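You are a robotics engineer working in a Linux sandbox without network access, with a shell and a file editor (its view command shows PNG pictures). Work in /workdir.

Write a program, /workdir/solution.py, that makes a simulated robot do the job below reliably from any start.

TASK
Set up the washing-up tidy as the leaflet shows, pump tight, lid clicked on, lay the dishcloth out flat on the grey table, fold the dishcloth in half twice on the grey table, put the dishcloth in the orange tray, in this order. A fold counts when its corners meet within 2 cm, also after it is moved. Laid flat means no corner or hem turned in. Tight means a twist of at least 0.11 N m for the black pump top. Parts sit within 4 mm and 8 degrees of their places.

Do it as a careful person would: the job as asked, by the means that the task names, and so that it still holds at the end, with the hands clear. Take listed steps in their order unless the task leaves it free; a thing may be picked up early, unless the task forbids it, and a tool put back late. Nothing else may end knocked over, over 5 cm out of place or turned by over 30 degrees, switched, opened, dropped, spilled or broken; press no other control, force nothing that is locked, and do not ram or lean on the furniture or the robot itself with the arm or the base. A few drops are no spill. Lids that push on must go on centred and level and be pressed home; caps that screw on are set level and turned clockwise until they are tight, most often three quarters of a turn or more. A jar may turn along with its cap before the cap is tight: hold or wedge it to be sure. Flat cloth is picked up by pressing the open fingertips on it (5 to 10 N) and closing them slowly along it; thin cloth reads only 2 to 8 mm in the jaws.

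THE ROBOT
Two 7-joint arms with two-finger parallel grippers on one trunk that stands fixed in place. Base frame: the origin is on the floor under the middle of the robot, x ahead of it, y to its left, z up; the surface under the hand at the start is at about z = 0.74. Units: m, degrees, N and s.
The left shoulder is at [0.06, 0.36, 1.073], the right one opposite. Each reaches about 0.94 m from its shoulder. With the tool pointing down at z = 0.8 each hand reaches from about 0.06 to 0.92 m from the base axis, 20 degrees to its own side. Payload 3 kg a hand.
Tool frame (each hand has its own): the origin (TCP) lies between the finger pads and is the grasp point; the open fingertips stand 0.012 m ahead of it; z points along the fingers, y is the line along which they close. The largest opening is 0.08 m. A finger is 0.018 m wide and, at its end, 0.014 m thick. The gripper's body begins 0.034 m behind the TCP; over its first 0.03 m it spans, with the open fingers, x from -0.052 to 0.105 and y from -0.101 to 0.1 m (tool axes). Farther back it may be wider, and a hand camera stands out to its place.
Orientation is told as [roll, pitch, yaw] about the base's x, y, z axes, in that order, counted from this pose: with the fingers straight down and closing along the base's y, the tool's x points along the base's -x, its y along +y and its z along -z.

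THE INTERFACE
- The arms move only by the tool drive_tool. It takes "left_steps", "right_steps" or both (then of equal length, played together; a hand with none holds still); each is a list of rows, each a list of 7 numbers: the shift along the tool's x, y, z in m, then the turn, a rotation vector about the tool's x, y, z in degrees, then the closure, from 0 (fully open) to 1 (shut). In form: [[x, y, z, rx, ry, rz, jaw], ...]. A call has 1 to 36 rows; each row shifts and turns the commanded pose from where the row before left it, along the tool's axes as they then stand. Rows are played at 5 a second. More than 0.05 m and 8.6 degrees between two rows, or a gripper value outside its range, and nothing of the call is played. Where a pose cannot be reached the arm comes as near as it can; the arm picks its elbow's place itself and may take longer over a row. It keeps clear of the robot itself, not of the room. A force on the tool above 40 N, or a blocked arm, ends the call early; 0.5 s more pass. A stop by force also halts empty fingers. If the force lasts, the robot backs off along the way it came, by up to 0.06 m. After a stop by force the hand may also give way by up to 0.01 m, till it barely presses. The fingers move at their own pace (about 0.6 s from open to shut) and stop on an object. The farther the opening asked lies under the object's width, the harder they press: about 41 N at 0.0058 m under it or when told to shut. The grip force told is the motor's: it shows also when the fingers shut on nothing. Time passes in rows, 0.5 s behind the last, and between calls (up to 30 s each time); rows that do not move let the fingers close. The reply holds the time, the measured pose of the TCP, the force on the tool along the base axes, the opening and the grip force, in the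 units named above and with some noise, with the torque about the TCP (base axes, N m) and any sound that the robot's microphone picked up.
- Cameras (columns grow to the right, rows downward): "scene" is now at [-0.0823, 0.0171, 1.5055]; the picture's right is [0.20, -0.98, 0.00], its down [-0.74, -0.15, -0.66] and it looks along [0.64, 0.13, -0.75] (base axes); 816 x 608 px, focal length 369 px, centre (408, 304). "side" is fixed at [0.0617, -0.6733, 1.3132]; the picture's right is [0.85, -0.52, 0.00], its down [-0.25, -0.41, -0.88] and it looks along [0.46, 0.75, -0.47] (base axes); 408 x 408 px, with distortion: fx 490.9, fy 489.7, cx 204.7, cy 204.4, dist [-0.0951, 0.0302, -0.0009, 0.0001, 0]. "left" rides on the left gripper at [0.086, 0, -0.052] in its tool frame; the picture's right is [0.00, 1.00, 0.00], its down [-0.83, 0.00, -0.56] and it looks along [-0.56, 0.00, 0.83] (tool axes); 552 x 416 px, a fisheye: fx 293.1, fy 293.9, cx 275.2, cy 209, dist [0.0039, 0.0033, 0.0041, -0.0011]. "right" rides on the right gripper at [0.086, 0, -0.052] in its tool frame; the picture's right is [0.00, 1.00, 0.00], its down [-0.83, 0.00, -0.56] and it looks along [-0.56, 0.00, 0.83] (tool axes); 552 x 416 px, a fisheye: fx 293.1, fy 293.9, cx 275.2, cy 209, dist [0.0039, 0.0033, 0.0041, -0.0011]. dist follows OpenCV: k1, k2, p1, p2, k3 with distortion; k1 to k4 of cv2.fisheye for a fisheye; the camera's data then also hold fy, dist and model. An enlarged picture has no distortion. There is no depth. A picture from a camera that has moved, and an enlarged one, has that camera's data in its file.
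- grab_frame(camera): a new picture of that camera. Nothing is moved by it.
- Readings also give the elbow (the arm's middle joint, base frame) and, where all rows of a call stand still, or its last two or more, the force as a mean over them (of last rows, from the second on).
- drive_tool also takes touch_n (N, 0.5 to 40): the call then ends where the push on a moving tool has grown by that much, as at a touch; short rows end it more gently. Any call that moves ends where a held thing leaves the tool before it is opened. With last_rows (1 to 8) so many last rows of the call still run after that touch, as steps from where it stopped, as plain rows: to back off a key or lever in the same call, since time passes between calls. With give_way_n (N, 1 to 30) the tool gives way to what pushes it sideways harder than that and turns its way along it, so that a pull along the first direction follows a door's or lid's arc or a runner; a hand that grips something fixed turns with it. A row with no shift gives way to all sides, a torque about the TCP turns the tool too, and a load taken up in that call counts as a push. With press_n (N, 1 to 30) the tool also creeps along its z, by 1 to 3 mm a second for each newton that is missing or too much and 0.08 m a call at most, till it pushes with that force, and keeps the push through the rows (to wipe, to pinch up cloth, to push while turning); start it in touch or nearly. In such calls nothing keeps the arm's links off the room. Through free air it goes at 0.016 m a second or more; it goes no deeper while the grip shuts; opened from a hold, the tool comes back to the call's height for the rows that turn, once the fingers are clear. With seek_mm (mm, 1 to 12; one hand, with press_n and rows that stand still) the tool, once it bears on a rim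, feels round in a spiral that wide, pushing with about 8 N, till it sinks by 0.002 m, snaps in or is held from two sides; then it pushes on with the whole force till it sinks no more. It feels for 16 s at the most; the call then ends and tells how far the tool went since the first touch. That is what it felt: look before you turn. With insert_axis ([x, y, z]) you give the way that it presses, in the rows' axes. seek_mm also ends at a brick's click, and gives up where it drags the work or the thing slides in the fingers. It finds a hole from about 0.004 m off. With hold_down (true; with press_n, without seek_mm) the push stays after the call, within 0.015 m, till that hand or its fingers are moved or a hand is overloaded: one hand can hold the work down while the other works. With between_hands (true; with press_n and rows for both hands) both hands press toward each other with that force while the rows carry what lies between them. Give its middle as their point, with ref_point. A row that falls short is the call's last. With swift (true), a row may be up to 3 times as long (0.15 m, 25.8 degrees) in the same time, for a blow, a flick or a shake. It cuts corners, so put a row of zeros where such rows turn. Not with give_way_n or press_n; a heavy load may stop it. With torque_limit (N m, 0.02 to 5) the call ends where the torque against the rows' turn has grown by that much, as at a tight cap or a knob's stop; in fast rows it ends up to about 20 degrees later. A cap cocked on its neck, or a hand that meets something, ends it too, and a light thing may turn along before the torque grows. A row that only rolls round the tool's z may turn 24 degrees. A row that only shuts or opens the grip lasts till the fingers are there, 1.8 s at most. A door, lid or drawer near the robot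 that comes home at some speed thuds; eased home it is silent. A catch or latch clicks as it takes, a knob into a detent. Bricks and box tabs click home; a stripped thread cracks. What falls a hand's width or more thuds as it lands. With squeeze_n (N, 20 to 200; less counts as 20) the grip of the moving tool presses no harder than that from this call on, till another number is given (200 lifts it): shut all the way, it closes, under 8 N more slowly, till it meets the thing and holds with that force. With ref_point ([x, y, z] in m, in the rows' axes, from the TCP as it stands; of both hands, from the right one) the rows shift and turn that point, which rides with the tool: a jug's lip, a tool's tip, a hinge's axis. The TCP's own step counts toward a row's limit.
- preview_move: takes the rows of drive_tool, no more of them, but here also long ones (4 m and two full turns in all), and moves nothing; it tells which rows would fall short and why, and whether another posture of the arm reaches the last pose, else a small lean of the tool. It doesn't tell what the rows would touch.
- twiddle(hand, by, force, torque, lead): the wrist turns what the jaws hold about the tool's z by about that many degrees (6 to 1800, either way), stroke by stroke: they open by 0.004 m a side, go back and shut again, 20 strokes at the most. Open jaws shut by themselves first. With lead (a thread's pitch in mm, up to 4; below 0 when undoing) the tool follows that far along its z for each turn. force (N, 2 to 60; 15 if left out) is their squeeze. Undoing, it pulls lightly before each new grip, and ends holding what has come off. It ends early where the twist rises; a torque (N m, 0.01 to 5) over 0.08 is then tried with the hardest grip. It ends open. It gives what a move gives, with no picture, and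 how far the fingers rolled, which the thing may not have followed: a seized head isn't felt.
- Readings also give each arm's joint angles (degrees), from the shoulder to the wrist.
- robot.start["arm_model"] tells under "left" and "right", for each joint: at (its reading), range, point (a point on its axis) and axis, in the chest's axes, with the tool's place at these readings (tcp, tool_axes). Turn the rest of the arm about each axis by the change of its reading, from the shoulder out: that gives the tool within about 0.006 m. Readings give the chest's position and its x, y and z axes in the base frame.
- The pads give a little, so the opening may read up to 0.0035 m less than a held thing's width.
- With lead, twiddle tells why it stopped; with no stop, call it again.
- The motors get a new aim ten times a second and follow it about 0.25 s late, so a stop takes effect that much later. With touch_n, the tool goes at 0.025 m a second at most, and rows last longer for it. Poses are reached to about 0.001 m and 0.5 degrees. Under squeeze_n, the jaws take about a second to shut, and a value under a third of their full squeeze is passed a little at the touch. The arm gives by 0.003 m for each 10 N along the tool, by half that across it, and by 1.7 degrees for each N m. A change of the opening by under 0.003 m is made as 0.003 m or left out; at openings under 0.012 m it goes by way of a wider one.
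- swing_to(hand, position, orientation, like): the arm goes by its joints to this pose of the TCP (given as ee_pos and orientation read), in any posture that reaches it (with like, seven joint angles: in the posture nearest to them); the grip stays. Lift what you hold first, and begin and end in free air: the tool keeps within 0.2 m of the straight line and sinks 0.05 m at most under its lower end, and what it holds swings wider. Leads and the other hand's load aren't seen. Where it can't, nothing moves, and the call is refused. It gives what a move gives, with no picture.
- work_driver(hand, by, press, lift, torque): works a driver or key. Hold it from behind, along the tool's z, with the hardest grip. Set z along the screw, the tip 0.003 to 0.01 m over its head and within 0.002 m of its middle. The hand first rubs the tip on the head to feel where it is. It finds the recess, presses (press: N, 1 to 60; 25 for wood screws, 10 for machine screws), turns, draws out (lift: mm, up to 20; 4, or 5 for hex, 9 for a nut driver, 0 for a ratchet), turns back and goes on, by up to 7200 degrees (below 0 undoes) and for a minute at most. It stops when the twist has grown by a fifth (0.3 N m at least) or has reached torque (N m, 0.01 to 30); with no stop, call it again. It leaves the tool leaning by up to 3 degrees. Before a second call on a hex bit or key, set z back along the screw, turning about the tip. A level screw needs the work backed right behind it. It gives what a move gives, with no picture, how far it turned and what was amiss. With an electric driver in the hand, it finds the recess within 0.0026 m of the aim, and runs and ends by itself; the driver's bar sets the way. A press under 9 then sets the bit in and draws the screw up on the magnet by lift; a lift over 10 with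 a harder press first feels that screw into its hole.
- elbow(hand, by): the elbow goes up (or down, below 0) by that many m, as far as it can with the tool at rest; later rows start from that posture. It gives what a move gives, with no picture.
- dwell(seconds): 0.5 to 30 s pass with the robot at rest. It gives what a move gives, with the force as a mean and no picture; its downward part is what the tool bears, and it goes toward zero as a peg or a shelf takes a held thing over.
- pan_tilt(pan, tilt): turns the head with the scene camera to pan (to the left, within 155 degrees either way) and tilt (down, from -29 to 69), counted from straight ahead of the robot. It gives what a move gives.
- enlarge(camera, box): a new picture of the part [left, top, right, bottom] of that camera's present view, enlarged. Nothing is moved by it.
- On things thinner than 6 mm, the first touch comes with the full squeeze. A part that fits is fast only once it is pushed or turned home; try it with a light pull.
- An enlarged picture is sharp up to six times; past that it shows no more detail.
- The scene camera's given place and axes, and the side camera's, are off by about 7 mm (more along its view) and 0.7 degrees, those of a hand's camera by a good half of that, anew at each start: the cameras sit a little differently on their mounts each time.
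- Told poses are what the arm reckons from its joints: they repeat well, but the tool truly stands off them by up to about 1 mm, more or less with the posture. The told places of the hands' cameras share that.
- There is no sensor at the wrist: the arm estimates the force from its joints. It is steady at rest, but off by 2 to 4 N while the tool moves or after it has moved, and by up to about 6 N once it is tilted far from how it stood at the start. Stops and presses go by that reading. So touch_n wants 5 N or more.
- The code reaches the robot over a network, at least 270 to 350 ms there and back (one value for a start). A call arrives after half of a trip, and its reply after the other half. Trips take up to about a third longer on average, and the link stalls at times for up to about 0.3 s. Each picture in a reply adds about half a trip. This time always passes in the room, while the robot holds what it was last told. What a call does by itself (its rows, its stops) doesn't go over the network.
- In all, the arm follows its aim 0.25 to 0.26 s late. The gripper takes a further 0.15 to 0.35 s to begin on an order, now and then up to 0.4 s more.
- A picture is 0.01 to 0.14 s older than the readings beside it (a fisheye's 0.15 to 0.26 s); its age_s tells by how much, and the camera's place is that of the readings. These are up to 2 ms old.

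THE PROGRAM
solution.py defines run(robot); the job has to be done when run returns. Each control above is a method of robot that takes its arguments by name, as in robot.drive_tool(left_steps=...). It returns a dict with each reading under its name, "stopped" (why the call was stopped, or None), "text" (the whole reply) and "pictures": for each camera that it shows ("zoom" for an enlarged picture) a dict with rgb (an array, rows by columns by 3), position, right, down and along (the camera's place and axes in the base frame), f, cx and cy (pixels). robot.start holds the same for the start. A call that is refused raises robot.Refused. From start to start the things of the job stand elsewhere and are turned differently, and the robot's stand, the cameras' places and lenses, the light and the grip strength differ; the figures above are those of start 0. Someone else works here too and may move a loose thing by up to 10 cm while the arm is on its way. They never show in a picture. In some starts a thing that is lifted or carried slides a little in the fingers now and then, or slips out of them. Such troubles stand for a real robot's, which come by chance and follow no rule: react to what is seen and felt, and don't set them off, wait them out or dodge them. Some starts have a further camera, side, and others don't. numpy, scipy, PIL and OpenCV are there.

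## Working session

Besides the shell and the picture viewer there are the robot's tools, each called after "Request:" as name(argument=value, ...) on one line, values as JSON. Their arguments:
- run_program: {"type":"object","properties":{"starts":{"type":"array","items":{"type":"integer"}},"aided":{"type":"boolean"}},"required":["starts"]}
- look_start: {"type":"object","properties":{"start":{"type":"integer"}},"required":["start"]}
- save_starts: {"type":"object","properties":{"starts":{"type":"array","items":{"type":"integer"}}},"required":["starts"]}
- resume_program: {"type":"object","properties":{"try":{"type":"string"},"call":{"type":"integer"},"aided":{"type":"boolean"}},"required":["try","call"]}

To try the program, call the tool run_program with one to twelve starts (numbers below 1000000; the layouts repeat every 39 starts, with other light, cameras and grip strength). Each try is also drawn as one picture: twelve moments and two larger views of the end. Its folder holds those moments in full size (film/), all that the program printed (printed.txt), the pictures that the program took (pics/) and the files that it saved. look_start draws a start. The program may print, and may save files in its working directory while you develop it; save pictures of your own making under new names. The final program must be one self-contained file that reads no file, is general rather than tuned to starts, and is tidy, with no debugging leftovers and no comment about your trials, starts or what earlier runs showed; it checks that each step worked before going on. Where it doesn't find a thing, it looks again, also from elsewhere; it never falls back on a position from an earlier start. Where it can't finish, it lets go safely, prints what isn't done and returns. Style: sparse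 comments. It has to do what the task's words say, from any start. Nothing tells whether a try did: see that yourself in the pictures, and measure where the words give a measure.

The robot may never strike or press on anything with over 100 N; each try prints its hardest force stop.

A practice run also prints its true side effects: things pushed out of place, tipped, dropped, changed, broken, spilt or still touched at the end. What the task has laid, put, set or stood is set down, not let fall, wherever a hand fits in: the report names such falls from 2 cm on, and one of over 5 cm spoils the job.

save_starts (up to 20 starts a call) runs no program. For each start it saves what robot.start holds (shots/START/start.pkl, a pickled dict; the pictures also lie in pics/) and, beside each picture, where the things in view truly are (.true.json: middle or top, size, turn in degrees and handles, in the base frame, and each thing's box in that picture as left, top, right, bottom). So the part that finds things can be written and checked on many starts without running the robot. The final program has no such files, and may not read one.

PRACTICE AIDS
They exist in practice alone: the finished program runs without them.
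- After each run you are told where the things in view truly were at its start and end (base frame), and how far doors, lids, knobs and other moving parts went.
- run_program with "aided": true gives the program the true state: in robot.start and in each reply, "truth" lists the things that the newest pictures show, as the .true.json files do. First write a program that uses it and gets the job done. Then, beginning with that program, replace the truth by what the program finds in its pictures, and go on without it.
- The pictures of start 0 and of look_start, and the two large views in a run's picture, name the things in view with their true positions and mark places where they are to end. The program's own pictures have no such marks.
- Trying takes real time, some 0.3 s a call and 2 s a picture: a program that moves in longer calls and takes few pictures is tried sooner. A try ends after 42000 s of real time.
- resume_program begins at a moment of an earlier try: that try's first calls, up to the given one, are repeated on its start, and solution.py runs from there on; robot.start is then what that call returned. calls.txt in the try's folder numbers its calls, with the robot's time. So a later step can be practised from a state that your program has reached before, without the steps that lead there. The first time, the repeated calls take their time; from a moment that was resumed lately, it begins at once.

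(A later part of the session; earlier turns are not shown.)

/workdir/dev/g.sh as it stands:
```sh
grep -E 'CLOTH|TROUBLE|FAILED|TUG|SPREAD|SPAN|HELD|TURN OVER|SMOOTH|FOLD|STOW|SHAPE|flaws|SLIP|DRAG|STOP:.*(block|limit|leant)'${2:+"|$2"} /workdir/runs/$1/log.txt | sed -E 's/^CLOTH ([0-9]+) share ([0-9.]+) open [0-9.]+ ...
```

```bash
cd /workdir; cat src/g_laundry.py
```

```text
# ---------------------------------------------------------------- the dishcloth

# How to pinch a corner: how far inside it, at what angle to its bisector, and from what opening.
Nip = namedtuple('Nip', 'depth angle opening')
NIPS = [Nip(0.031, 90, 0.046), Nip(0.02, 0, 0.036), Nip(0.026, 90, 0.056)]
FLIPS = (-90, 90)
HEM_GRIP, CORNER_GRIP = 0.018, 0.026


def pressing(pos, closing, gap):
    return [Mark(pos + 0.034 * UP, closing, 0, gap, 0.025), Mark(pos + 0.0135 * UP, closing, 0, gap, 0.005)]


def pinching(pos, closing, gap):
    way = pressing(pos, closing, gap)
    return way + [way[1]._replace(gap=0.014, pace=0.0023), way[1]._replace(gap=0, pace=0.03), Mark(pos + 0.03 * UP, closing, 0, 0, 0.01)]


def stroking(corner, inward, closing):
    """Skims outward over a corner, which turns back what stands up there, and pats it down."""
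    way = [(0.1, 0.05, 0.04), (0.095, 0.02, 0.015), (0.06, 0.0175, 0.015), (0.012, 0.0175, 0.01), (0.012, 0.013, 0.002), (0.012, 0.05, 0.02)]
    return [Mark(corner + inset * inward + height * UP, closing, 0, 0, pace) for inset, height, pace in way]


def dropping(pos, closing, side):
    low = at_height(pos, TABLE + 0.024)
    return [Mark(low, closing, 0, gap, 0.01) for gap in (0, 0.014, 0.046)] + [Mark(low + (0.02, 0.02 * side, 0.09), closing, 0, 0.046, 0.02)]


def scooping(tip, front, depth, tilt):
    """The lower finger goes under cloth that overhangs the table, turns it up and waits there for the other finger."""
    sine, cosine, overhang = np.sin(np.radians(tilt)), np.cos(np.radians(tilt)), front - tip[0]
    outside, under, top = -overhang - 0.008, min(depth * sine + 0.002 - 0.87 * overhang, -0.003), depth + 0.004 - overhang
    sunk = min(0.027, 0.078 * sine - 0.014)
    fingertip = [(outside, 0.025, 0.078, 0.025), (outside, -sunk, 0.078, 0.012), (under, -sunk, 0.078, 0.012), (under, -0.01, 0.078, 0.005),
                 (0.6 * under + 0.4 * top, 0.002, 0.078, 0.005), (top, 0.014, 0.06, 0.005), (top, 0.014, 0.014, 0.005), (top, 0.014, 0, 0.03)]
    return [Mark(vec(front + x, tip[1], TABLE + z) + gap / 2 * vec(cosine, 0, sine) - 0.012 * vec(sine, 0, -cosine), 0, tilt, gap, pace)
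            for x, z, gap, pace in fingertip]


def landing(goal, tilt, side):
    """Lays a scooped hem down on `goal` and sweeps the rear finger over it."""
    end = goal + (0.012 * np.sin(np.radians(tilt)) - 0.028, 0, 0.028)
    return [Mark(end, 0, -tilt, gap, 0.015) for gap in (0, 0.014, 0.022)] + [
        Mark(end + (0.04, 0, 0.004), 0, -0.8 * tilt, 0.022, 0.012), Mark(end + (0.04, 0.02 * side, 0.08), 0, -0.3 * tilt, 0.022, 0.02)]


def paging(tip, goal, tilt, end_tilt):
    """Carries a scooped hem over to the far one like a page."""
    arc = [(0.14, 0.25, tilt), (0.325, 0.375, 0.6 * tilt), (0.5, 0.41, 0), (0.675, 0.36, -0.6 * end_tilt), (0.81, 0.24, -end_tilt)]
    return [Mark(tip + share * (goal - tip) + height * norm(goal - tip) * UP, 0, angle, 0, 0.02) for share, height, angle in arc]


def stowing(start, goal, turn, tilt, end_tilt):
    """Lifts the packet by its corner and trails it down so that this corner ends on `goal`."""
    lifted, over = start + (0.13, 0, 0.22), goal + 0.21 * heading(turn) + 0.25 * UP
    way = [Mark(start + (0.04, 0, 0.08), 0, tilt, 0, 0.025)] + [Mark(lifted + s * (over - lifted), s * turn, 15, 0, 0.025) for s in (0, 0.5, 1)]
    trail = [(0.2, 0.2, 0), (0.13, 0.14, 0), (0.07, 0.085, 0), (0.024, 0.04, 0), (0.024, 0.04, 0.014), (0.024, 0.042, 0.026),
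             (-0.02, 0.055, 0.026), (-0.02, 0.12, 0.026)]
    return way + [Mark(goal + reach * heading(turn) + height * UP, turn, end_tilt, gap, 0.015) for reach, height, gap in trail]


class Laundry:
    """Lays the dishcloth flat, folds it and puts it in the tray, which is slid out of the way meanwhile."""

    def __init__(self, body, room, eyes):
        self.body, self.room, self.eyes, self.crew = body, room, eyes, Crew(body, room)
        self.front, self.near = room.front, min(room.front + 0.027, 0.46)
        self.lane = np.clip(room.wall - 0.609, -0.025, 0.02 if self.front > 0.27 else 0.005)
        self.middle = vec(self.front + 0.2, self.lane, TABLE)
        self.centre = room.cloth[:, :3].mean(0)
        # A table close to the robot leaves less room for a tilted hand.
        self.tilt, self.overhang, self.behind = (35, 0.019, 0.05) if self.front > 0.27 else (20, 0.013, 0.035)
        self.home, self.rounds = None, iter(range(45))

    def work(self):
        self.home = self.eyes.find_tray()
        for attempt in range(3):
            try:
                self.make_room()
                quad = self.lay_flat()
                for step in (self.fold, self.fold, self.stow):
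                    quad = np.roll(self.check_shape(self.insist(step, quad)), 1, 0)
                tray = self.room.things['tray']
                if (np.abs((quad - tray.pos) @ tray.axes) > np.array(BOXES['tray']) / 2).any():
                    raise Trouble('the dishcloth is not in the tray')
                return
            except Trouble as trouble:
                log('TROUBLE', trouble)  #DEV
                self.withdraw()
                if attempt == 2:
                    self.move_tray(self.home)
                    raise trouble

    def insist(self, step, quad):
        """Repeats a step that fails, for as long as the cloth keeps its shape."""
        self.quad = quad
        for _ in range(3):
            try:
                return step(self.quad)
            except Trouble as trouble:
                log('TROUBLE', trouble)  #DEV
                self.withdraw()
                seen = self.look()
                if self.pull_in(seen):
                    seen = self.look()
                self.quad = matched(seen.quad(), self.quad)
                if np.abs(sides_of(self.quad) - sides_of(quad)).max() > 0.01:
                    raise trouble
        raise Trouble('the dishcloth cannot be gripped')

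    def withdraw(self):
        """Lowers what is still held over the table, lets go and lifts the hands."""
        holding = [hand for hand in self.crew.hands if hand.jaw == 1 and hand.gap > 0.001 and hand.pos[2] > TABLE + 0.06]
        if holding:
            self.body.play({hand: hand.path(vec(self.front + 0.27, hand.pos[1], TABLE + 0.05), step=1, count=20) for hand in holding})
        for hand in self.crew.hands:
            if hand.pos[2] < TABLE + 0.06 or hand in holding:
                hand.set_gap(max(hand.gap, 0.03))
                hand.move(at_height(hand.pos, max(hand.pos[2], TABLE + 0.1)))

    def look(self):
        seen = self.eyes.find_cloth(at_height(self.centre, TABLE))
        self.centre = at_height(seen.centre, TABLE)
        return seen

    def make_room(self):
        """Gets the cloth off the tray and the tray to the back of the table."""
        parked = upright((min(self.front + 0.55, 0.94), self.room.wall - 0.789, TABLE), 90)
        for _ in range(3):
            seen, tray = self.look(), self.room.things['tray']
            inside = solids_of('tray', tray)[0](seen.grid[seen.mask > 0] + 0.008 * UP) < -0.004
            if inside.mean() < 0.003:
                break
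            if inside.mean() > 0.25:
                self.drag_out(self.centre + 0.004 * UP)
            else:
                self.slide(self.centre, self.centre + 0.08 * LEFT)
        self.move_tray(parked)

    def move_tray(self, goal):
        """Slides the tray by its near rim, sideways at the front of the table and lengthwise along the counter."""
        crew, hand = self.crew, self.body.right
        for _ in range(5):
            tray = self.eyes.find_tray()
            ahead = [max((sign * pose.axes[:, 1] for sign in (1, -1)), key=lambda a: a[0]) for pose in (tray, goal)]
            (start, end), yaws = (pose.pos - 0.1185 * a + 0.02 * UP for pose, a in zip((tray, goal), ahead)), bearing(np.array(ahead))
            if norm(tray.pos - goal.pos) < 0.012 and abs(yaws[1] - yaws[0]) < 6:
                return
            back = int(end[0] > start[0])
            bend = vec(min(start[0], end[0]), (start, end)[back][1], end[2]), yaws[back]
            way = lambda pos, yaw: [
                Mark(start + 0.03 * UP, yaws[0], 0, 0.03, 0.025), Mark(start, yaws[0], 0, 0.03, 0.01), Mark(start, yaws[0], 0, 0, 0.03),
                Mark(*bend, 0, 0, 0.02), Mark(pos, yaw, 0, 0, 0.025), Mark(pos, yaw, 0, 0.03, 0.03), Mark(pos + 0.1 * UP, yaw, 0, 0.03, 0.03)]
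            courses = [Course(cost + abs(lean) / 10, steps_of(hand, way(*stop), flip, lean), stop)
                       for cost, stop in ((0, (end, yaws[1])), (8, bend)) for flip in FLIPS for lean in (0, -8, 8, -16, 16)]
            plan = crew.alone(lambda _: courses, 'tray', hands=[hand])
            crew.arrive(plan)
            if crew.perform(plan, 1, 2, touch_n=8) or crew.perform(plan, 2, 3) or hand.gap < 0.001:
                crew.back_out(plan)
            else:
                crew.perform(plan, 3)
                pos, yaw = plan[hand].tag
                self.room.things['tray'] = upright(at_height(pos, TABLE) + 0.1185 * heading(yaw), yaw + 90)
        raise Trouble('the tray does not go where it should')

    def slide(self, start, end, turn=0.0, gap=0.07):
        """Drags the cloth under the fingertips."""
        def courses(hand):
            way = lambda closing: pressing(start, closing, gap) + [
                Mark(start + share * (end - start) + height * UP, closing + share * turn, 0, gap, 0.012)
                for share, height in ((0.33, 0.0135), (0.67, 0.0135), (1, 0.0135), (1, 0.07))]
            return [Course(0, steps_of(hand, way(closing), 90), closing) for closing in range(-180, 180, 30)]

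        log('SLIDE', start[:2].round(3), end[:2].round(3), round(turn)); mark(start, end)  #DEV
        plan = self.crew.alone(courses)
        self.crew.arrive(plan)
        self.crew.bear(plan, 4, None)
        self.centre = self.centre + (end - start) * (gap > 0)

    def pull_in(self, seen):
        """Slides the cloth onto the table if it hangs over the edge; gives whether it did."""
        overhangs = seen.edge[:, 0].min() < self.front + 0.003
        if overhangs:
            start = vec(max(self.centre[0], self.front + 0.04), self.centre[1:])
            self.slide(start, start + 0.05 * AHEAD)
        return overhangs

    def drag_out(self, pos):
        """Picks the cloth up with one hand and trails it over the free part of the table."""
        stops = [pos + 0.3 * UP, self.middle + (-0.1, 0, 0.33), self.middle + (0.13, 0, 0.04)]

        def courses(hand):
            way = lambda closing: pinching(pos, closing, 0.056) + [Mark(p, closing, 0, 0, 0.03) for p in stops] + dropping(stops[-1], closing, 0)
            return [Course(0, steps_of(hand, way(closing), 90), closing) for closing in range(-180, 180, 30)]

        log('DRAG OUT'); mark(pos, text='drag out')  #DEV
        plan = self.crew.alone(courses, 'tray')
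        self.crew.arrive(plan)
        self.crew.bear(plan, 8, 4)
        self.crew.check_grip(plan, 0.0012, 0.03)
        self.crew.perform(plan, 4)
        self.centre = self.middle

    def lay_flat(self):
        """Spreads the cloth by two corners, then turns it over and smooths it till it is quite flat."""
        tugs, misses, shares, smoothed, swivelled, passes = 0, 0, [], False, False, 0.9
        for _ in self.rounds:
            seen = self.look()
            try:
                if self.pull_in(seen):
                    continue
                if seen.share > 0.95 and not smoothed:
                    smoothed = True
                    self.smooth(seen.quad(), (2, 1), (3, 0))
                    continue
                flat = shares and seen.share > 0.9 and seen.flaw() < passes
                if flat and sides_of(seen.quad())[0] < CLOTH.mean():
                    return seen.quad()
                gaining = len(shares) < (4 if seen.share > 0.9 else 2) or seen.share > max(shares) + 0.03
                if flat or not gaining and not swivelled and seen.share > 0.75:
                    shares, smoothed, swivelled = [0] if flat else [], False, True
                    self.swivel(seen.quad())
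                elif gaining and seen.share > 0.55 and np.diff(seen.near_side()) > 0.19:
                    shares, smoothed, passes = shares + [seen.share], False, max(passes + 0.1 * (seen.share > 0.9), 1)
                    self.turn_over(seen)
                elif seen.share < 0.45 and tugs < 2 and self.tug(seen):
                    tugs += 1
                else:
                    self.spread(seen, misses)
                    tugs, misses, shares, smoothed, swivelled = 0, 0, [], False, False
            except Trouble as trouble:
                log('TROUBLE', trouble)  #DEV
                tugs, misses = 0, misses + 1
                self.withdraw()
        raise Trouble('the dishcloth does not lie flat')

    def swivel(self, quad):
        """Gives the cloth a quarter turn, with the hands on two opposite corners if they can."""
        centre, end = quad.mean(0), self.middle + 0.02 * AHEAD
        log('SWIVEL'); mark(text='swivel')  #DEV
        for quarter, corners in ((90, quad[[3, 1]]), (-90, quad[[0, 2]])):
            turn = quarter + 90 - bearing(quad[0] - quad[1])

            def courses(hand):
                arm = 0.65 * (corners[int(hand.side < 0)] - centre)
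                way = lambda closing: pressing(centre + arm, closing, 0.03) + [
                    Mark(centre + min(2 * s, 1) * (end - centre) + spin(s * turn * UP) @ arm + height * UP, closing + s * turn, 0, 0.03, 0.012)
                    for s, height in [(n / 8, 0.0135) for n in range(1, 9)] + [(1, 0.07)]]
                return [Course(0, steps_of(hand, way(closing), 90), closing) for closing in range(-180, 180, 30)]

            try:
                plan = self.crew.together(courses)
            except Trouble:
                continue
            self.crew.arrive(plan)
            self.centre = end
            return self.crew.bear(plan, 4, None)
        self.slide(centre, end, 90)

    def smooth(self, quad, *groups):
        inward = unit(unit(np.roll(quad, 1, 0) - quad) + unit(np.roll(quad, -1, 0) - quad))
        log('SMOOTH'); mark(text='smooth')  #DEV
        for group in groups:
            way = lambda closing: sum((stroking(quad[i], inward[i], closing) for i in group), [])
            plan = self.crew.alone(lambda hand: [Course(0, steps_of(hand, way(closing), 90), closing) for closing in range(-180, 180, 30)])
            self.crew.arrive(plan)
            self.crew.perform(plan, 1)

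    def tug(self, seen):
        """Draws out the less clear end of the likeliest hem; gives whether there was need."""
        for first, second in seen.hems()[:1]:
            tip, chord = max(first, second, key=lambda tip: tip.misfit), first.pos - second.pos
            start = at_height(tip.pos, TABLE) + 0.016 * heading(tip.inward)
            end = start + 0.06 * unit(unit(start - self.centre) + 0.5 * unit(np.cross(chord, UP)))
            if (tip.misfit > 0.2 or norm(chord) < 0.17) and min(start[0], end[0]) > self.front + 0.03:
                log('TUG %.2f %.2f' % (first.misfit, second.misfit)); mark(first.pos, second.pos, text='tug')  #DEV
                try:
                    self.slide(start, end, gap=0)
                except Trouble:
                    return False
                return True
        return False

    def laying(self, y, drop):
        """Places for a held hem, from which what hangs below it is drawn over the table's edge onto its top."""
        back, end = self.front - self.behind, self.near + drop
        ramp = np.linspace((back, y, TABLE + drop - 0.045), (end - 0.04, y, TABLE + 0.051), 5)
        return [vec(back, y, TABLE + drop + 0.05), *ramp, vec(end, y, TABLE + 0.036)]

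    def spread(self, seen, misses):
        """Hangs the cloth from the likeliest hem and lays it down."""
        hems = [hem for hem in seen.hems() if min(tip.pos[0] for tip in hem) > self.front + 0.008][:3]
        first = misses // len(NIPS) % max(len(hems), 1)
        for tips in hems[first:] + hems[:first]:
            for away in (True, False):
                ends = tips if away else tips[::-1]
                if abs(wrap(90 - bearing(ends[0].pos - ends[1].pos))) < 115:
                    try:
                        plan, steps = self.plan_spread(dict(zip(self.crew.hands, ends)), NIPS[misses % len(NIPS)], away)
                    except Trouble:
                        continue
                    log('SPREAD', 'away' if away else 'toward', ['%.2f' % t.misfit for t in ends], 'nip', misses % 3); mark(*(t.pos for t in ends), text='spread')  #DEV
                    return self.hang_and_lay(plan, steps, 0.0065 + 0.0007 * misses)
            if self.present(*tips):
                return
        tip = min(seen.tips(), key=lambda tip: tip.misfit, default=None)
        self.drag_out(at_height(tip.pos, TABLE) + 0.03 * heading(tip.inward) if tip and misses % 2 == 0 else self.centre)

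    def present(self, left, right):
        """Slides the cloth so that these tips lie side by side at its back; gives whether there was need."""
        turn, end = wrap(90 - bearing(left.pos - right.pos)), self.middle + 0.02 * AHEAD
        end[1] -= (spin(turn * UP) @ ((left.pos + right.pos) / 2 - self.centre))[1]
        needed = abs(turn) > 20 or norm(end - self.centre) > 0.05
        if needed:
            self.slide(self.centre, end, np.clip(turn, -90, 90))
        return needed

    def plan_spread(self, tips, nip, away):
        """Gives a plan, and a function for its steps once the span between the hands is known."""
        places = {hand: at_height(tip.pos, TABLE) + nip.depth * heading(tip.inward) for hand, tip in tips.items()}
        bar = places[self.body.left] - places[self.body.right]
        swing, low = wrap(90 - bearing(bar)), places[self.body.right] + bar / 2 + 0.07 * UP
        top = vec(np.clip(low[0] - 0.1 * away, max(self.front + 0.1, 0.42), 0.62), self.lane, TABLE + 0.37)

        def steps(hand, style, span, drop=0.305):
            (flip, skew, lean, end_lean), inward = style, tips[hand].inward
            start, arm = inward + nip.angle + skew, hand.side * unit(bar) * max(0.46 * norm(bar), 0.1)
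            turn = swing + wrap((180 + 45 * hand.side if away else -45 * hand.side) - inward - swing) - skew
            way = pinching(places[hand], start, nip.opening)
            way += [Mark(low + s * (top - low) + spin(s * swing * UP) @ arm, start + s * turn, 0, 0, 0.045 if s else 0.01) for s in np.linspace(0, 1, 7)]
            way += [Mark(top + hand.side * span / 2 * LEFT, start + turn, 0, 0, 0.0035)]
            way += [Mark(pos, start + turn, 0, 0, 0.03) for pos in self.laying(self.lane + hand.side * span / 2, drop)]
            way += dropping(way[-1].pos, start + turn, hand.side)
            return steps_of(hand, way, flip, np.interp(range(len(way)), [5, 11], [lean, end_lean]))

        leans = [(0, 0), (0, -15), (0, 15), (-15, 0), (15, 0), (-15, -15), (15, 15), (-25, -15), (25, 15)]
        styles = [(flip, skew, *lean) for flip in FLIPS for skew in (0, -20, 20) for lean in leans]
        courses = lambda hand: [Course(abs(s[1]) / 15 + abs(s[2]) / 15 + abs(s[3]) / 30, steps(hand, s, 0.196) + steps(hand, s, 0.28, 0.25)[12:], s)
                                for s in styles]
        return self.crew.together(courses), steps

    def hang_and_lay(self, plan, steps, thickest):
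        crew, (left, right) = self.crew, self.crew.hands
        crew.arrive(plan)
        crew.bear(plan, 8, 4)
        crew.check_grip(plan, 0.0012, thickest)
        crew.perform(plan, 4, 5)
        if crew.perform(plan, 5, 6, **({'touch_n': 7} if norm(left.pos - right.pos) < 0.2 else {})):
            crew.back_out(plan)
            raise Trouble('the two grips are too close along the cloth')
        crew.perform(plan, 6, 12)
        if min(left.gap, right.gap) > 0.0008 and norm(left.pos - right.pos) < 0.32:
            crew.play({hand: steps(hand, course.tag, 0.33)[12:13] for hand, course in plan.items()}, touch_n=5)
        span = max(norm(left.pos - right.pos) - 0.004, 0.196)
        log('   SPAN %.3f' % span, left.gap, right.gap)  #DEV
        crew.play({hand: steps(hand, course.tag, span, CLOTH[int(span < 0.26)] - 0.025)[13:] for hand, course in plan.items()})
        self.centre = self.middle

    def offer(self, quad, count, y, overhang):
        """Slides the cloth till its first one or two corners hang over the table's edge; gives its corners."""
        goal = vec(self.front - overhang, y, TABLE)
        for _ in range(4):
            turn = -bearing(quad[2] - quad[0] if count == 1 else np.cross(quad[0] - quad[1], UP))
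            centre, point = quad.mean(0), quad[:count].mean(0)
            told_offer(quad, count, goal)  #DEV
            if np.abs(quad[:count, 0] - goal[0]).max() < 0.006 and abs(point[1] - y) < 0.015 and abs(turn) < 8:
                return quad
            end = goal + spin(turn * UP) @ (centre - point)
            self.slide(centre, end + 0.003 * unit(end - centre), turn)
            meant = end + (quad - centre) @ spin(turn * UP).T
            self.quad = quad = matched(self.look().quad(), meant)
            # What droops shows less overhang than it has.
            droops = quad[:count, 0] < self.front - 0.003
            quad[:count, 0] = np.where(droops, np.minimum(quad, meant)[:count, 0], quad[:count, 0])
        raise Trouble('the dishcloth does not slide to the edge of the table')

    def scoop(self, plan, least):
        crew = self.crew
        crew.arrive(plan)
        if crew.perform(plan, 1, 3, touch_n=10):
            crew.back_out(plan)
            raise Trouble('a finger has met something at the edge of the table')
        crew.perform(plan, 3, 8)
        crew.check_grip(plan, least, 0.012)

    def carry_hem(self, courses):
        """Scoops with both hands and goes on, by a new plan if an arm has put its elbow elsewhere."""
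        plan = self.crew.together(courses)
        self.scoop(plan, 0.0012)
        if all(abs(hand.q[2] - course.station.q[2]) < 20 for hand, course in plan.items()):
            return self.crew.perform(plan, 8)
        log('   REPLAN')  #DEV
        rest = lambda hand: [c._replace(steps=c.steps[8:]) for c in courses(hand) if c.tag[0] == plan[hand].tag[0]]
        self.crew.perform(self.crew.together(rest, from_here=True), 0)

    def hem_courses(self, hand, tip, goal, arc, care=0.0):
        """Courses that scoop the hem at `tip`, follow arc(end tilt) and land it on `goal`."""
        ways = {tilt: scooping(tip, self.front, HEM_GRIP, self.tilt) + arc(tilt) + landing(goal, tilt, hand.side) for tilt in (25, 12, 0)}
        leans = [(lean, lean - hand.side * more) for lean in (0, -9, 9, -17, 17, -25, 25) for more in (0, 11)]
        return [Course(np.abs(lean).sum() / 30 + care * abs(lean[0]) + (25 - tilt) / 10, steps_of(hand, way, flip, np.interp(range(len(way)), [9, 11], lean)), (flip, lean, tilt))
                for tilt, way in ways.items() for flip in FLIPS for lean in leans]

    def turn_over(self, seen):
        """Hangs the cloth from its near hem and lays it down again."""
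        quad = seen.quad()
        reach, length = seen.near_side() + (0.025, -0.025), CLOTH[int(sides_of(quad)[0] < 0.295)]
        log('TURN OVER', reach.round(3), length); mark(text='turn over')  #DEV
        quad = self.offer(quad, 2, self.lane, self.overhang)
        tips = dict(zip(self.crew.hands, quad[0] + reach[:, None] * unit(quad[1] - quad[0])))

        def courses(hand):
            stops = self.laying(tips[hand][1], length - 0.023)[:-1]
            arc = lambda tilt: [Mark(tips[hand] + (0.035, 0, 0.14), 0, self.tilt / 2, 0, 0.025)] + [
                Mark(pos, 0, -share * tilt, 0, 0.03) for pos, share in zip(stops, (0, 0, 0.2, 0.5, 0.8, 1))]
            return self.hem_courses(hand, tips[hand], vec(self.near + length, tips[hand][1], TABLE), arc)

        self.carry_hem(courses)
        self.centre = self.middle

    def fold(self, quad):
        """Folds the side from the first to the second corner onto the one opposite; gives where the corners should then be."""
        log('FOLD'); mark(text='fold')  #DEV
        quad = self.offer(quad, 2, self.lane, self.overhang)
        near, far, half = quad[:2], quad[:1:-1], max(sides_of(quad)[0] / 2 - 0.025, 0.065)
        allowance, layers, loose = (vec(0.004, 0.001, 0), 2, (2, 3)) if half > 0.09 else (vec(0, 0.004, 0), 4, (3,))

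        def courses(hand):
            tip = near.mean(0) + hand.side * half * unit(near[0] - near[1])
            goal = far.mean(0) + hand.side * (half + 0.002) * unit(far[0] - far[1]) + allowance
            return self.hem_courses(hand, tip, goal, lambda tilt: paging(tip, goal, self.tilt, tilt), 0.1)

        self.carry_hem(courses)
        folded = np.vstack([(near + far) / 2, quad[2:]])
        with suppress(Trouble):
            self.smooth(folded + 0.0011 * layers * UP, loose)
        return folded

    def check_shape(self, model):
        """The cloth's corners, if it has the model's shape."""
        self.centre = model.mean(0)
        seen = self.look()
        quad = matched(seen.quad(), model)
        errors = sides_of(quad) - sides_of(model)
        log('   SHAPE sides', np.round(sides_of(quad) * 1000), 'errors', np.round(errors * 1000), 'moved', np.round((quad - model)[:, :2] * 1000).tolist(), 'fill %.2f' % (seen.share * CLOTH.prod() / np.prod(sides_of(quad)) ** 0.5))  #DEV
        if np.abs(errors).max() > 0.018:
            raise Trouble('the corners of the dishcloth do not meet')
        return quad

    def stow(self, quad):
        """Takes the packet by its first corner, where all four of the cloth's lie, and lays it in the tray."""
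        log('STOW'); mark(text='stow')  #DEV
        shape = (quad - quad[0]) @ spin(-bearing(quad[2] - quad[0]) * UP).T
        others = solids_of('tray', self.home) + self.room.solids('cloth', 'tray')[1:]
        ys = self.lane + np.arange(-0.04, 0.2, 0.01)
        rooms = np.array([clearance(others, balls(np.linspace(shape, np.roll(shape, 1, 0), 8).reshape(-1, 3) + (self.front - 0.027, y, TABLE + 0.01))) for y in ys])
        quad = self.offer(quad, 1, ys[np.minimum(rooms, 0.04).argmax()], 0.008 + self.overhang)
        self.move_tray(self.home)
        tray, sides = self.room.things['tray'], quad[[1, 3]] - quad[0]
        turns = [wrap(bearing(sign * tray.axes[:, 1]) - bearing(max(sides, key=norm))) for sign in (1, -1)]
        models = {turn: tray.pos + (quad - quad.mean(0)) @ spin(turn * UP).T for turn in turns}
        starts = {tilt: scooping(quad[0], self.front, CORNER_GRIP, tilt) for tilt in (self.tilt, self.tilt - 5)}
        ways = [(abs(turn) / 90 + (self.tilt - tilt) / 3 + (35 - end_tilt) / 10, start + stowing(start[-1].pos, models[turn][0], turn, tilt, end_tilt), turn)
                for turn in turns for tilt, start in starts.items() for end_tilt in (35, 20, 5)]
        plan = self.crew.alone(lambda hand: [Course(cost + abs(lean) / 15, steps_of(hand, way, flip, np.interp(range(len(way)), [8, 11], [0, lean])), turn)
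                                             for cost, way, turn in ways for flip in FLIPS for lean in (0, -12, 12, -24, 24)], 'tray')
        self.scoop(plan, 0.0035)
        self.crew.perform(plan, 8)
        return models[next(iter(plan.values())).tag]
```

```bash
cd /workdir; cat src/e_sheet.py src/g_courses.py; cat dev/h.sh
```

```text
# ---------------------------------------------------------------- seeing the cloth

# The cloth's own frame has x along a short hem and y along a long one; corners are numbered anticlockwise.
CLOTH = vec(0.275, 0.33)
CORNERS = np.array([(0, 0), (1, 0), (1, 1), (0, 1)]) * CLOTH
Tip = namedtuple('Tip', 'pos inward fill misfit')


def soft(depth):
    return np.clip(depth / 0.003 + 0.5, 0, 1)


def plaid(points):
    """Greenness of the cloth at points of its own frame: 1 in the checks, 0 beside it."""
    inside = soft(CLOTH / 2 - np.abs(points - CLOTH / 2)).prod(-1)
    check = soft(np.abs(wrap(points - (0.002, 0.0313), vec(0.0346, 0.0341))) - 0.0037).prod(-1)
    return (inside * (0.26 + 0.74 * check)).astype(np.float32)


def patch(number, along, inward):
    """The pattern on a grid that is counted from one of the corners."""
    return plaid(CORNERS[number] + along[:, None, None] * heading(90 * number)[:2] + inward[:, None] * heading(90 * number + 90)[:2])


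def sides_of(quad):
    return norm(np.roll(quad, -1, 0) - quad)


def matched(quad, model):
    """The same corners, in the order of the model's."""
    return min((np.roll(quad, n, 0) for n in range(4)), key=lambda q: norm(q - q.mean(0) - model + model.mean(0)).sum())


class Outline:
    """The cloth as seen from above, in a level picture of 1 mm pixels."""
    STEP = 0.001

    def __init__(self, view, centre):
        self.grid = ground_grid(at_height(centre, TABLE + 0.003), 0.3, self.STEP)
        self.image = view.sample(self.grid)  #DEV
        red, green, blue = np.log(cv2.GaussianBlur(view.sample(self.grid), (0, 0), 0.9) + 6).transpose(2, 0, 1)
        tint, warmth = green - (red + blue) / 2, green - red
        grey = (np.abs(tint - 0.015) < 0.05) & (np.abs(warmth) < 0.25) & (green > 3.5)
        if grey.any():
            tint, warmth = tint - np.median(tint[grey]), warmth - np.median(warmth[grey])
        checks = cv2.morphologyEx(((tint > 0.17) & (warmth > 0.15)).astype(np.uint8), cv2.MORPH_OPEN, disc(1))
        if checks.sum() < 2000:
            raise Trouble('the dishcloth is not in view')
        mask = cv2.dilate(checks, disc(10)) & (tint > 0.05) & (warmth > 0.03)
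        mask = cv2.morphologyEx(cv2.morphologyEx(mask, cv2.MORPH_CLOSE, disc(4)), cv2.MORPH_OPEN, disc(2))
        contour = max(cv2.findContours(mask, cv2.RETR_EXTERNAL, cv2.CHAIN_APPROX_NONE)[0], key=cv2.contourArea)
        self.mask = cv2.drawContours(np.zeros_like(mask), [contour], 0, 1, -1)
        self.green = (np.clip(tint / np.median(tint[checks > 0]), 0, 1) * cv2.dilate(self.mask, disc(3))).astype(np.float32)
        self.index = contour[:, 0, 1], contour[:, 0, 0]
        self.edge = self.grid[self.index]
        self.share = self.mask.sum() * self.STEP ** 2 / CLOTH.prod()
        self.centre = self.grid[self.mask > 0].mean(0)
        self.whole = view.shows(self.edge) and 0 < contour.min() and contour.max() < len(mask) - 1

    def at(self, points):
        pixels = ((self.grid[0, 0] - points) / self.STEP).astype(np.float32)
        return cv2.remap(self.green, pixels[..., 1], pixels[..., 0], cv2.INTER_LINEAR)

    def spheres(self):
        return balls(self.grid[::25, ::25][self.mask[::25, ::25] > 0] + 0.008 * UP, 0.02)

    def corner(self, pos, inward):
        """How unlike a corner of the cloth this place is, and the place and bisector that fit best."""
        line, search = np.arange(-10, 53) * self.STEP, np.arange(-20, 59) * self.STEP
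        weight = (1 / (1 + (np.hypot(*np.meshgrid(line, line)) / 0.05) ** 4)).astype(np.float32)
        patches = [patch(number, line, line) for number in range(4)]
        found = []
        for angle in inward + np.arange(-24, 25, 3):
            a, b = heading(angle - 45), heading(angle + 45)
            seen = self.at(pos + search[:, None, None] * a + search[None, :, None] * b)
            for pattern in patches + [p.T.copy() for p in patches]:
                misfit, _, (j, i), _ = cv2.minMaxLoc(cv2.matchTemplate(seen, pattern, cv2.TM_SQDIFF, mask=weight))
                found.append((np.sqrt(max(misfit, 0) / (weight ** 2).sum()), pos + (search[i] - line[0]) * a + (search[j] - line[0]) * b, angle))
        return min(found, key=lambda f: f[0])

    def tips(self):
        kernel = disc(20).astype(np.float32)
        fill = cv2.filter2D(self.mask.astype(np.float32), -1, kernel / kernel.sum())[self.index]
        tips = []
        for i in np.flatnonzero((fill <= ndimage.minimum_filter1d(fill, 31, mode='wrap')) & (fill < 0.44)):
            pos = self.edge[i]
            if all(norm(pos - tip.pos) > 0.015 for tip in tips):
                inward = bearing(self.grid[(self.mask > 0) & (norm(self.grid - pos) < 0.025)].mean(0) - pos)
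                misfit, *fitted = self.corner(pos, inward)
                tips.append(Tip(*(fitted if misfit < 0.2 else (pos, inward)), fill[i], misfit))
        return tips

    def border(self):
        """The outline in even steps, anticlockwise, with its direction and how unlike a hem the cloth is there."""
        smooth = ndimage.gaussian_filter1d(self.edge, 4, axis=0, mode='wrap')
        smooth = smooth[::1 if np.cross(smooth, np.roll(smooth, -1, 0))[:, 2].sum() > 0 else -1]
        along = np.r_[0, np.cumsum(norm(np.diff(smooth, axis=0)))]
        line = np.stack([np.interp(np.arange(0, along[-1], self.STEP), along, c) for c in smooth.T], -1)
        ahead = unit(ndimage.gaussian_filter1d(line, 7, axis=0, order=1, mode='wrap'))
        strip = line[:, None] + np.arange(-11, 44)[:, None] * self.STEP * np.cross(UP, ahead)[:, None]
        seen = self.at(np.pad(strip, ((20, 19), (0, 0), (0, 0)), mode='wrap'))
        patterns = [patch(number, np.arange(first, first + 40) * self.STEP, np.arange(-6, 38) * self.STEP) for number in range(4) for first in range(100, 134, 2)]
        misfit = np.min([cv2.matchTemplate(seen, pattern, cv2.TM_SQDIFF).min(1) for pattern in patterns], 0)
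        return line, ahead, np.sqrt(np.maximum(misfit, 0) / patterns[0].size)

    def hems(self):
        """Pairs of tips, clockwise, that may be the two ends of one hem, the likeliest first."""
        tips, (line, ahead, misfit) = self.tips(), self.border()
        places = np.array([norm(line - tip.pos).argmin() for tip in tips])
        dents = np.maximum(wrap(bearing(ahead) - bearing(np.roll(ahead, -1, 0))), 0) / 100
        pairs = []
        for first, place in zip(tips, places):
            steps = (places - place) % len(line)
            for second, count in zip(tips, steps):
                if 150 < count < 380 and norm(first.pos - second.pos) > 0.125:
                    arc = np.arange(place + 20, place + count - 20) % len(line)
                    kinks = sum(0.44 - tip.fill for tip, n in zip(tips, steps) if 15 < n < count - 15)
                    ends = np.sort([(tip.misfit, tip.fill) for tip in (first, second)], 0) * [(3, 3), (5, 22)]
                    score = 13 - ends.sum() - 12 * np.minimum(misfit[arc], 0.3).mean() - dents[arc].sum() - 3 * kinks - 0.023 * max(250 - count, 0)
                    pairs.append((score, second, first))
        return [pair[1:] for pair in sorted(pairs, key=lambda pair: -pair[0])]

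    def quad(self):
        """Where straight lines fitted to the four sides meet: near left, near right, far right, far left."""
        rect = cv2.boxPoints(cv2.minAreaRect((self.edge[:, :2] * 1000).astype(np.float32))) / 1000
        lines = []
        for a, b in zip(rect, np.roll(rect, -1, 0)):
            along = unit(b - a)
            out = vec(along[1], -along[0])
            s, d = (self.edge[:, :2] - a) @ along / norm(b - a), (self.edge[:, :2] - a) @ out
            side = (s > 0.15) & (s < 0.85) & (np.abs(d) < 0.04)
            slope, offset = np.polyfit(s[side], d[side], 1) if side.sum() > 20 else (0, 0)
            lines.append((a + offset * out, b - a + slope * out))
        quad = np.array([vec(p + u * np.linalg.solve(np.c_[u, -v], q - p)[0], TABLE) for (p, u), (q, v) in zip(lines, lines[1:] + lines[:1])])
        quad = quad[np.argsort(bearing(quad - quad.mean(0)))]
        return np.roll(quad, -(np.roll(quad, -1, 0) - quad)[:, 1].argmin(), 0)

    def near_side(self):
        """The quad, narrowed to where its near side really is straight."""
        quad = self.quad()
        along = unit(quad[1] - quad[0])
        offsets = self.edge - quad[0]
        reach = (offsets @ along)[np.abs(offsets @ np.cross(UP, along)) < 0.008]
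        return np.clip([reach.min(initial=1), reach.max(initial=0)], 0, sides_of(quad)[0])

    def flaw(self):
        """The worst of the signs that the cloth is not flat, each as a share of what passes."""
        quad, (line, _, misfit) = self.quad(), self.border()
        inward = bearing(unit(np.roll(quad, 1, 0) - quad) + unit(np.roll(quad, -1, 0) - quad))
        signs = [(1 - self.share) / 0.05, np.abs(np.sort(sides_of(quad)) - np.repeat(CLOTH, 2)).max() / 0.008,
                 misfit[norm(line[:, None] - quad).min(1) > 0.035].max() / 0.23, *(self.corner(*c)[0] / 0.15 for c in zip(quad, inward))]
        log('   flaws', np.round(signs, 2), np.round(sides_of(quad) * 1000))  #DEV
        return max(signs)
# ---------------------------------------------------------------- courses for one hand or both

# A way is a list of marks; the jaws close along the bearing `closing`, and `pace` is the length of a row.
Mark = namedtuple('Mark', 'pos closing tilt gap pace')
Step = namedtuple('Step', 'pos axes gap pace')
Course = namedtuple('Course', 'cost steps tag station', defaults=[None, None])
AWKWARD = 19


def steps_of(hand, way, flip, lean=0.0):
    """The fingertips tilt toward the closing bearing and lean to its left; high up, they also lean to keep the wrist in easy reach."""
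    pos, closing, tilt, gap, pace = (np.array(column, float) for column in zip(*way))
    ahead, height = heading(closing), pos[:, 2] - TABLE
    axes = spin(tilt[:, None] * np.cross(ahead, UP)) @ spin((lean * ahead.T).T) @ spin((closing + flip)[:, None] * UP) @ tool_axes(0)
    wrist = pos - 0.207 * axes[..., 2] - hand.chain.points[0]
    far = np.clip(norm(wrist) - 0.755, 0, 0.1) * np.clip((height - 0.05) / 0.05, 0, 1)
    near = np.clip(0.28 - wrist[:, 0], 0, 0.11) * np.clip((height - 0.08) / 0.12, 0, 1)
    ease = far[:, None] * unit(np.cross(wrist, UP)) + near[:, None] * LEFT
    return list(map(Step, pos, spin(300 * ease * (gap == 0)[:, None]) @ axes, gap, pace))


def refined(pos, axes):
    """Paths (first index) with poses put in so that no step is long, and where the given poses now are."""
    more, given = [(pos[0], axes[0])], [0]
    for i in range(len(pos) - 1):
        shift, turn = pos[i + 1] - pos[i], spin_of(axes[i + 1] @ np.swapaxes(axes[i], -1, -2))
        count = int(np.ceil(max(norm(shift).max() / 0.05, norm(turn).max() / 12) - 0.001))
        more += [(pos[i] + n / count * shift, spin(n / count * turn) @ axes[i]) for n in range(1, count + 1)]
        given.append(len(more) - 1)
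    return *map(np.array, zip(*more)), np.array(given)


class Crew:
    """Chooses among courses and plays them. A plan gives a course for each hand that takes part."""

    def __init__(self, body, room):
        self.body, self.room, self.hands = body, room, (body.left, body.right)

    def rank(self, hand, courses, without, from_here=False):
        """The courses that the arm follows best, their costs, and the room that they take at each step."""
        level, *solids = self.room.solids('cloth', *without)
        options = [(c.steps[0].pos, c.steps[0].axes, c.cost, n) for n, c in enumerate(courses)]
        if from_here:
            stations = [Station(cost, hand.pos, hand.axes, hand.pos, hand.q, None, n) for *_, cost, n in options]
        else:
            stations = hand.stations(options, [level] + solids, courses[0].steps[0].gap, 0.05, alone=True, keep=len(options))
        if not stations:
            raise Trouble(f'the {hand.name} hand cannot get there')
        poses = [[(s.above, s.axes)] + courses[s.tag].steps for s in stations]
        pos, axes, given = refined(*(np.array([[pose[i] for pose in row] for row in poses]).swapaxes(0, 1) for i in range(2)))
        q, fine = hand.chain.follow(np.array([s.q for s in stations]), pos, axes)
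        cost = (np.array([s.cost for s in stations]) + np.maximum(20 - hand.chain.leeway(q).min(0), 0) / 10
                + np.maximum(50 - q[..., 3].min(0), 0) / 6 + np.maximum(10 - np.abs(q[..., 5]).min(0), 0) / 3 + 40 * ~fine.all(0))
        order = np.argsort(cost)
        keep = order[np.sort(np.unique([stations[i].tag for i in order], return_index=True)[1])][:48]
        q, pos, axes = q[:, keep], pos[:, keep], axes[:, keep]
        table = box(vec(self.room.front + 0.5, 0, TABLE - 0.1), (1, 2, 0.2))
        fingers = np.array([carried(finger_spheres(step.gap), pos[i], axes[i]) for step, i in zip(courses[0].steps, given[1:])])
        room = np.vstack([clearance(solids + [table], hand.chain.spheres(q)) / 2, clearance(solids + [table], carried(PALM, pos, axes)),
                          clearance(solids, fingers)]).min(0)
        ranked = [courses[stations[i].tag]._replace(station=stations[i]) for i in keep]
        return ranked, cost[keep] + crowding(room) + 40 * (room < 0.003), hand.hull(q[given])

    def together(self, courses, from_here=False):
        """The cheapest plan for both hands, from a function that lists a hand's courses."""
        (lefts, left_costs, left_hulls), (rights, right_costs, right_hulls) = (self.rank(hand, courses(hand), (), from_here) for hand in self.hands)
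        apart = np.array([separation(left_hulls[:, i, None], right_hulls).min(0) for i in range(len(lefts))])
        costs = left_costs[:, None] + right_costs + crowding(apart / 2) + 40 * (apart < 0.004)
        i, j = np.unravel_index(costs.argmin(), costs.shape)
        log('   PLAN both %.1f' % costs[i, j], lefts[i].tag, rights[j].tag, 'apart %.3f' % apart[i, j])  #DEV
        if costs[i, j] > AWKWARD:
            raise Trouble('the hands cannot do that together')
        return dict(zip(self.hands, (lefts[i], rights[j])))

    def alone(self, courses, *without, hands=None):
        best = AWKWARD, None
        for hand in hands or self.hands:
            try:
                ranked, costs, _ = self.rank(hand, courses(hand), without)
            except Trouble:
                continue
            if costs.min() < best[0]:
                best = costs.min(), {hand: ranked[costs.argmin()]}
        if not best[1]:
            raise Trouble('neither hand can do that')
        log('   PLAN %s %.1f' % (next(iter(best[1])).name, best[0]), next(iter(best[1].values())).tag)  #DEV
        return best[1]

    def arrive(self, plan):
        """The hands come one after the other, a little wide of their places, and then to their first steps."""
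        self.body.play({hand: [(*hand.aim, 1 - course.steps[0].gap / OPEN)] for hand, course in plan.items()})
        middle, hands = np.mean([course.station.pos for course in plan.values()], 0), list(plan)[::-1]
        hands[0].other.park(self.room.solids())
        for hand in hands:
            station = plan[hand].station
            places = station.above + np.array([0.04, 0.08, 0.12, 0.16])[:, None] * (unit(at_height(station.pos - middle, 0)) + UP / 2)
            postures, fine = hand.chain.follow(station.q, places, [station.axes] * len(places))
            fine &= clearance(self.room.solids(), hand.hull(postures)) > 0.01
            hand.swing([station._replace(above=p, q=q) for p, q in zip(places[fine], postures[fine])] + [station], self.room.solids())
        self.play({hand: [c.steps[0]._replace(pos=c.station.above), c.steps[0]] for hand, c in plan.items()})

    def play(self, steps, **options):
        """Gives whether a touch has ended the steps; where the cloth slips out, they go on."""
        paths = {hand: [(*hand.aim, hand.jaw)] for hand in steps}
        for goals in zip(*steps.values()):
            goals = dict(zip(steps, goals))
            count = max(max(len(hand.path(goal.pos, goal.axes, goal.pace, 8.0, start=paths[hand][-1])),
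                            abs(OPEN * (1 - paths[hand][-1][2]) - goal.gap) / (2 * goal.pace)) for hand, goal in goals.items())
            for hand, goal in goals.items():
                poses = hand.path(goal.pos, goal.axes, 1, 180, round(count), paths[hand][-1])
                jaws = np.linspace(paths[hand][-1][2], 1 - goal.gap / OPEN, len(poses) + 1)[1:]
                paths[hand] += [(pos, axes, jaw) for (pos, axes, _), jaw in zip(poses, jaws)]
        stopped = self.body.play({hand: path[1:] for hand, path in paths.items()}, **options)['stopped'] or ''
        if 'left the tool' in stopped:
            log('   SLIP')  #DEV
            for hand in steps:
                hand.jaw = 1.0
            done = 1 + np.argmin([norm(step.pos - hand.pos) + 10 * step.gap for step in steps[hand]])
            return done < len(steps[hand]) and self.play({hand: rest[done:] for hand, rest in steps.items()}, **options)
        if stopped and 'touch_n' not in options:
            raise Trouble('a hand was stopped: ' + stopped)
        return bool(stopped)

    def perform(self, plan, first, last=None, **options):
        return self.play({hand: course.steps[first:last] for hand, course in plan.items()}, **options)

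    def bear(self, plan, force, last):
        """Goes down to the second step till each hand bears with about that force, and on to the last step at that height."""
        rest = {hand: hand.force[2] for hand in plan}
        sinks = {hand: 0.7 * GIVE * force - 0.009 * norm(hand.axes[:2, 2]) for hand in plan}
        lowered = lambda hand, steps: [step._replace(pos=step.pos - sinks[hand] * UP) for step in steps]
        for _ in range(4):
            self.play({hand: lowered(hand, course.steps[1:2] * 2) for hand, course in plan.items()})
            missing = {hand: force - (hand.force[2] - rest[hand] + (hand.pos[2] - hand.aim.pos[2]) / GIVE) / 2 for hand in plan}
            if max(map(abs, missing.values())) < 0.3 * force + 0.5:
                break
            sinks = {hand: sinks[hand] + GIVE * missing[hand] for hand in plan}
        self.play({hand: lowered(hand, course.steps[2:last]) for hand, course in plan.items()})

    def check_grip(self, plan, least, most):
        """Backs out unless the jaws of each hand are between these openings."""
        if any(hand.gap > most for hand in plan):
            self.body.play({hand: hand.path(count=3) for hand in plan})
        log('   HELD', [hand.gap for hand in plan])  #DEV
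        if not all(least < hand.gap < most for hand in plan):
            self.back_out(plan)
            raise Trouble('the grip has missed')

    def back_out(self, plan):
        self.play({hand: [c.steps[0]._replace(pos=pos) for pos in (hand.pos, c.steps[0].pos, c.station.above)] for hand, c in plan.items()})
sh /workdir/dev/g.sh $1 | sed -E 's/\([-0-9 ]+\) \([-0-9 ]+\) \([-0-9 ]+\) \([-0-9 ]+\) \| //; s/the dishcloth does not slide to the edge of the table/NOSLIDE/; s/TURN OVER \[[^]]*\]/TURN/; s/0\.00([0-9])/\1/g; s/(flaws \[[^]]*\]) \[[^]]*\]/\1/; s/ +/ /g' | awk '{ if (NF<=7) {skip++; last=$0} else { if (skip>1) printf("(+%d) ",skip); else if (skip==1) printf("(+1) "); skip=0; print } }' | cut -c1-190
```

```bash
cd /workdir; for s in 129 83; do echo == $s; sh dev/h.sh 031_start$s; grep -n "DONE" runs/031_start$s/log.txt; done
```

```text
== 129
(+1) C1 0.21 h79 91 31 178 96 !! the dish has slipped !! the dish is not where it was 
(+1) C3 0.21 h79 91 31 178 96 TUG 0.14 0.36 
C4 0.22 h60 84 49 187 99 TUG 0.17 0.30 
C5 0.24 h54 96 91 189 95 SPREAD away [0.17, 0.29] nip 0 HELD [22, 0.0101] !! the grip has missed 
C6 0.26 h49 108 110 198 99 SPREAD toward [0.15, 0.14] nip 1 HELD [41, 36] SPAN 0.325 34 24 
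C7 0.56 h27 267 285 248 289 TURN 0.33 
C8 0.56 h25 268 286 249 289 HELD [24, 24] 
C9 0.55 h26 267 302 245 283 SPREAD away [0.26, 0.19] nip 0 HELD [36, 41] SPAN 0.229 22 26 
C10 0.79 h35 114 324 248 291 SPREAD toward [0.15, 0.30] nip 0 HELD [82, 62] !! the grip has missed 
C11 0.77 h28 110 309 243 300 SPREAD toward [0.24, 0.34] nip 1 HELD [26, 48] SPAN 0.303 24 19 
C12 0.86 h30 181 306 251 330 TURN 0.275 
C13 0.84 h29 180 303 242 322 HELD [19, 19] 
C14 1.01 h14 272 323 264 317 SMOOTH 
C15 1.02 h11 277 332 270 323 flaws [-0.37 1.22 0.69 0.88 0.73 0.72 0.64] TURN 0.275 
C16 1.01 h12 275 329 271 325 HELD [19, 19] 
C17 1.02 h11 274 326 271 333 SMOOTH FAILED cap 
453:DONE setting up the tidy
== 83
(+3) C3 0.26 h65 75 61 125 62 TUG 0.24 0.31 
C4 0.33 h62 78 96 134 106 TUG 0.31 0.29 SPREAD away [0.31, 0.29] nip 0 HELD [52, 52] SPAN 0.263 26 49 
C5 0.61 h42 197 276 49 286 TURN 0.275 
(+1) C7 0.69 h32 262 303 50 284 HELD [2, 2] 
C8 1.00 h13 270 334 239 288 SMOOTH 
C9 1.01 h20 270 334 267 325 flaws [-0.21 0.49 0.63 0.58 0.51 0.54 0.58] 
C10 1.01 h21 267 336 265 328 SMOOTH 
C11 1.01 h18 267 336 267 330 flaws [-0.25 0.74 0.69 0.59 0.55 0.61 0.58] FOLD 
C12 1.01 h21 267 334 267 328 HELD [0.0, 2] !! the grip has missed 
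(+1) C14 1.00 h25 272 335 242 301 FOLD 
C15 1.00 h29 267 334 254 312 HELD [0.0, 2] !! the grip has missed 
(+1) C17 1.00 h25 272 335 242 300 FOLD 
C18 1.00 h28 266 333 253 311 HELD [0.0, 2] !! the grip has missed 
(+1) C20 1.00 h24 272 336 241 299 !! the dishcloth cannot be gripped 
(+1) C22 1.00 h24 272 336 241 299 SMOOTH 
C23 1.01 h20 272 336 265 328 TURN 0.33 
C24 1.01 h21 267 335 268 328 HELD [0.0, 2] !! the grip has missed 
(+1) C26 1.01 h27 272 335 246 303 SMOOTH 
C27 1.01 h20 272 335 267 328 flaws [-0.3 0.74 0.71 0.54 0.54 0.58 0.59] FOLD 
C28 1.01 h22 267 335 268 327 HELD [0.0, 2] !! the grip has missed 
(+1) C30 1.00 h29 272 335 246 306 FOLD 
C31 1.01 h29 267 335 254 315 HELD [0.0, 2] !! the grip has missed 
(+1) C33 1.00 h27 271 335 244 302 FOLD 
C34 1.01 h29 267 334 254 315 HELD [0.0, 2] !! the grip has missed 
(+1) C36 1.00 h26 272 336 243 302 !! the dishcloth cannot be gripped 
(+1) C38 1.01 h26 272 336 243 302 SMOOTH 
C39 1.02 h20 272 336 266 328 TURN 0.33 
C40 1.01 h21 267 335 268 327 HELD [0.0, 2] !! the grip has missed 
(+1) C42 1.01 h28 272 335 244 304 SMOOTH 
C43 1.01 h20 272 335 265 328 flaws [-0.29 0.75 0.71 0.54 0.5 0.59 0.57] FOLD 
C44 1.01 h22 267 334 268 328 HELD [0.0, 2] FAILED cap 
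```

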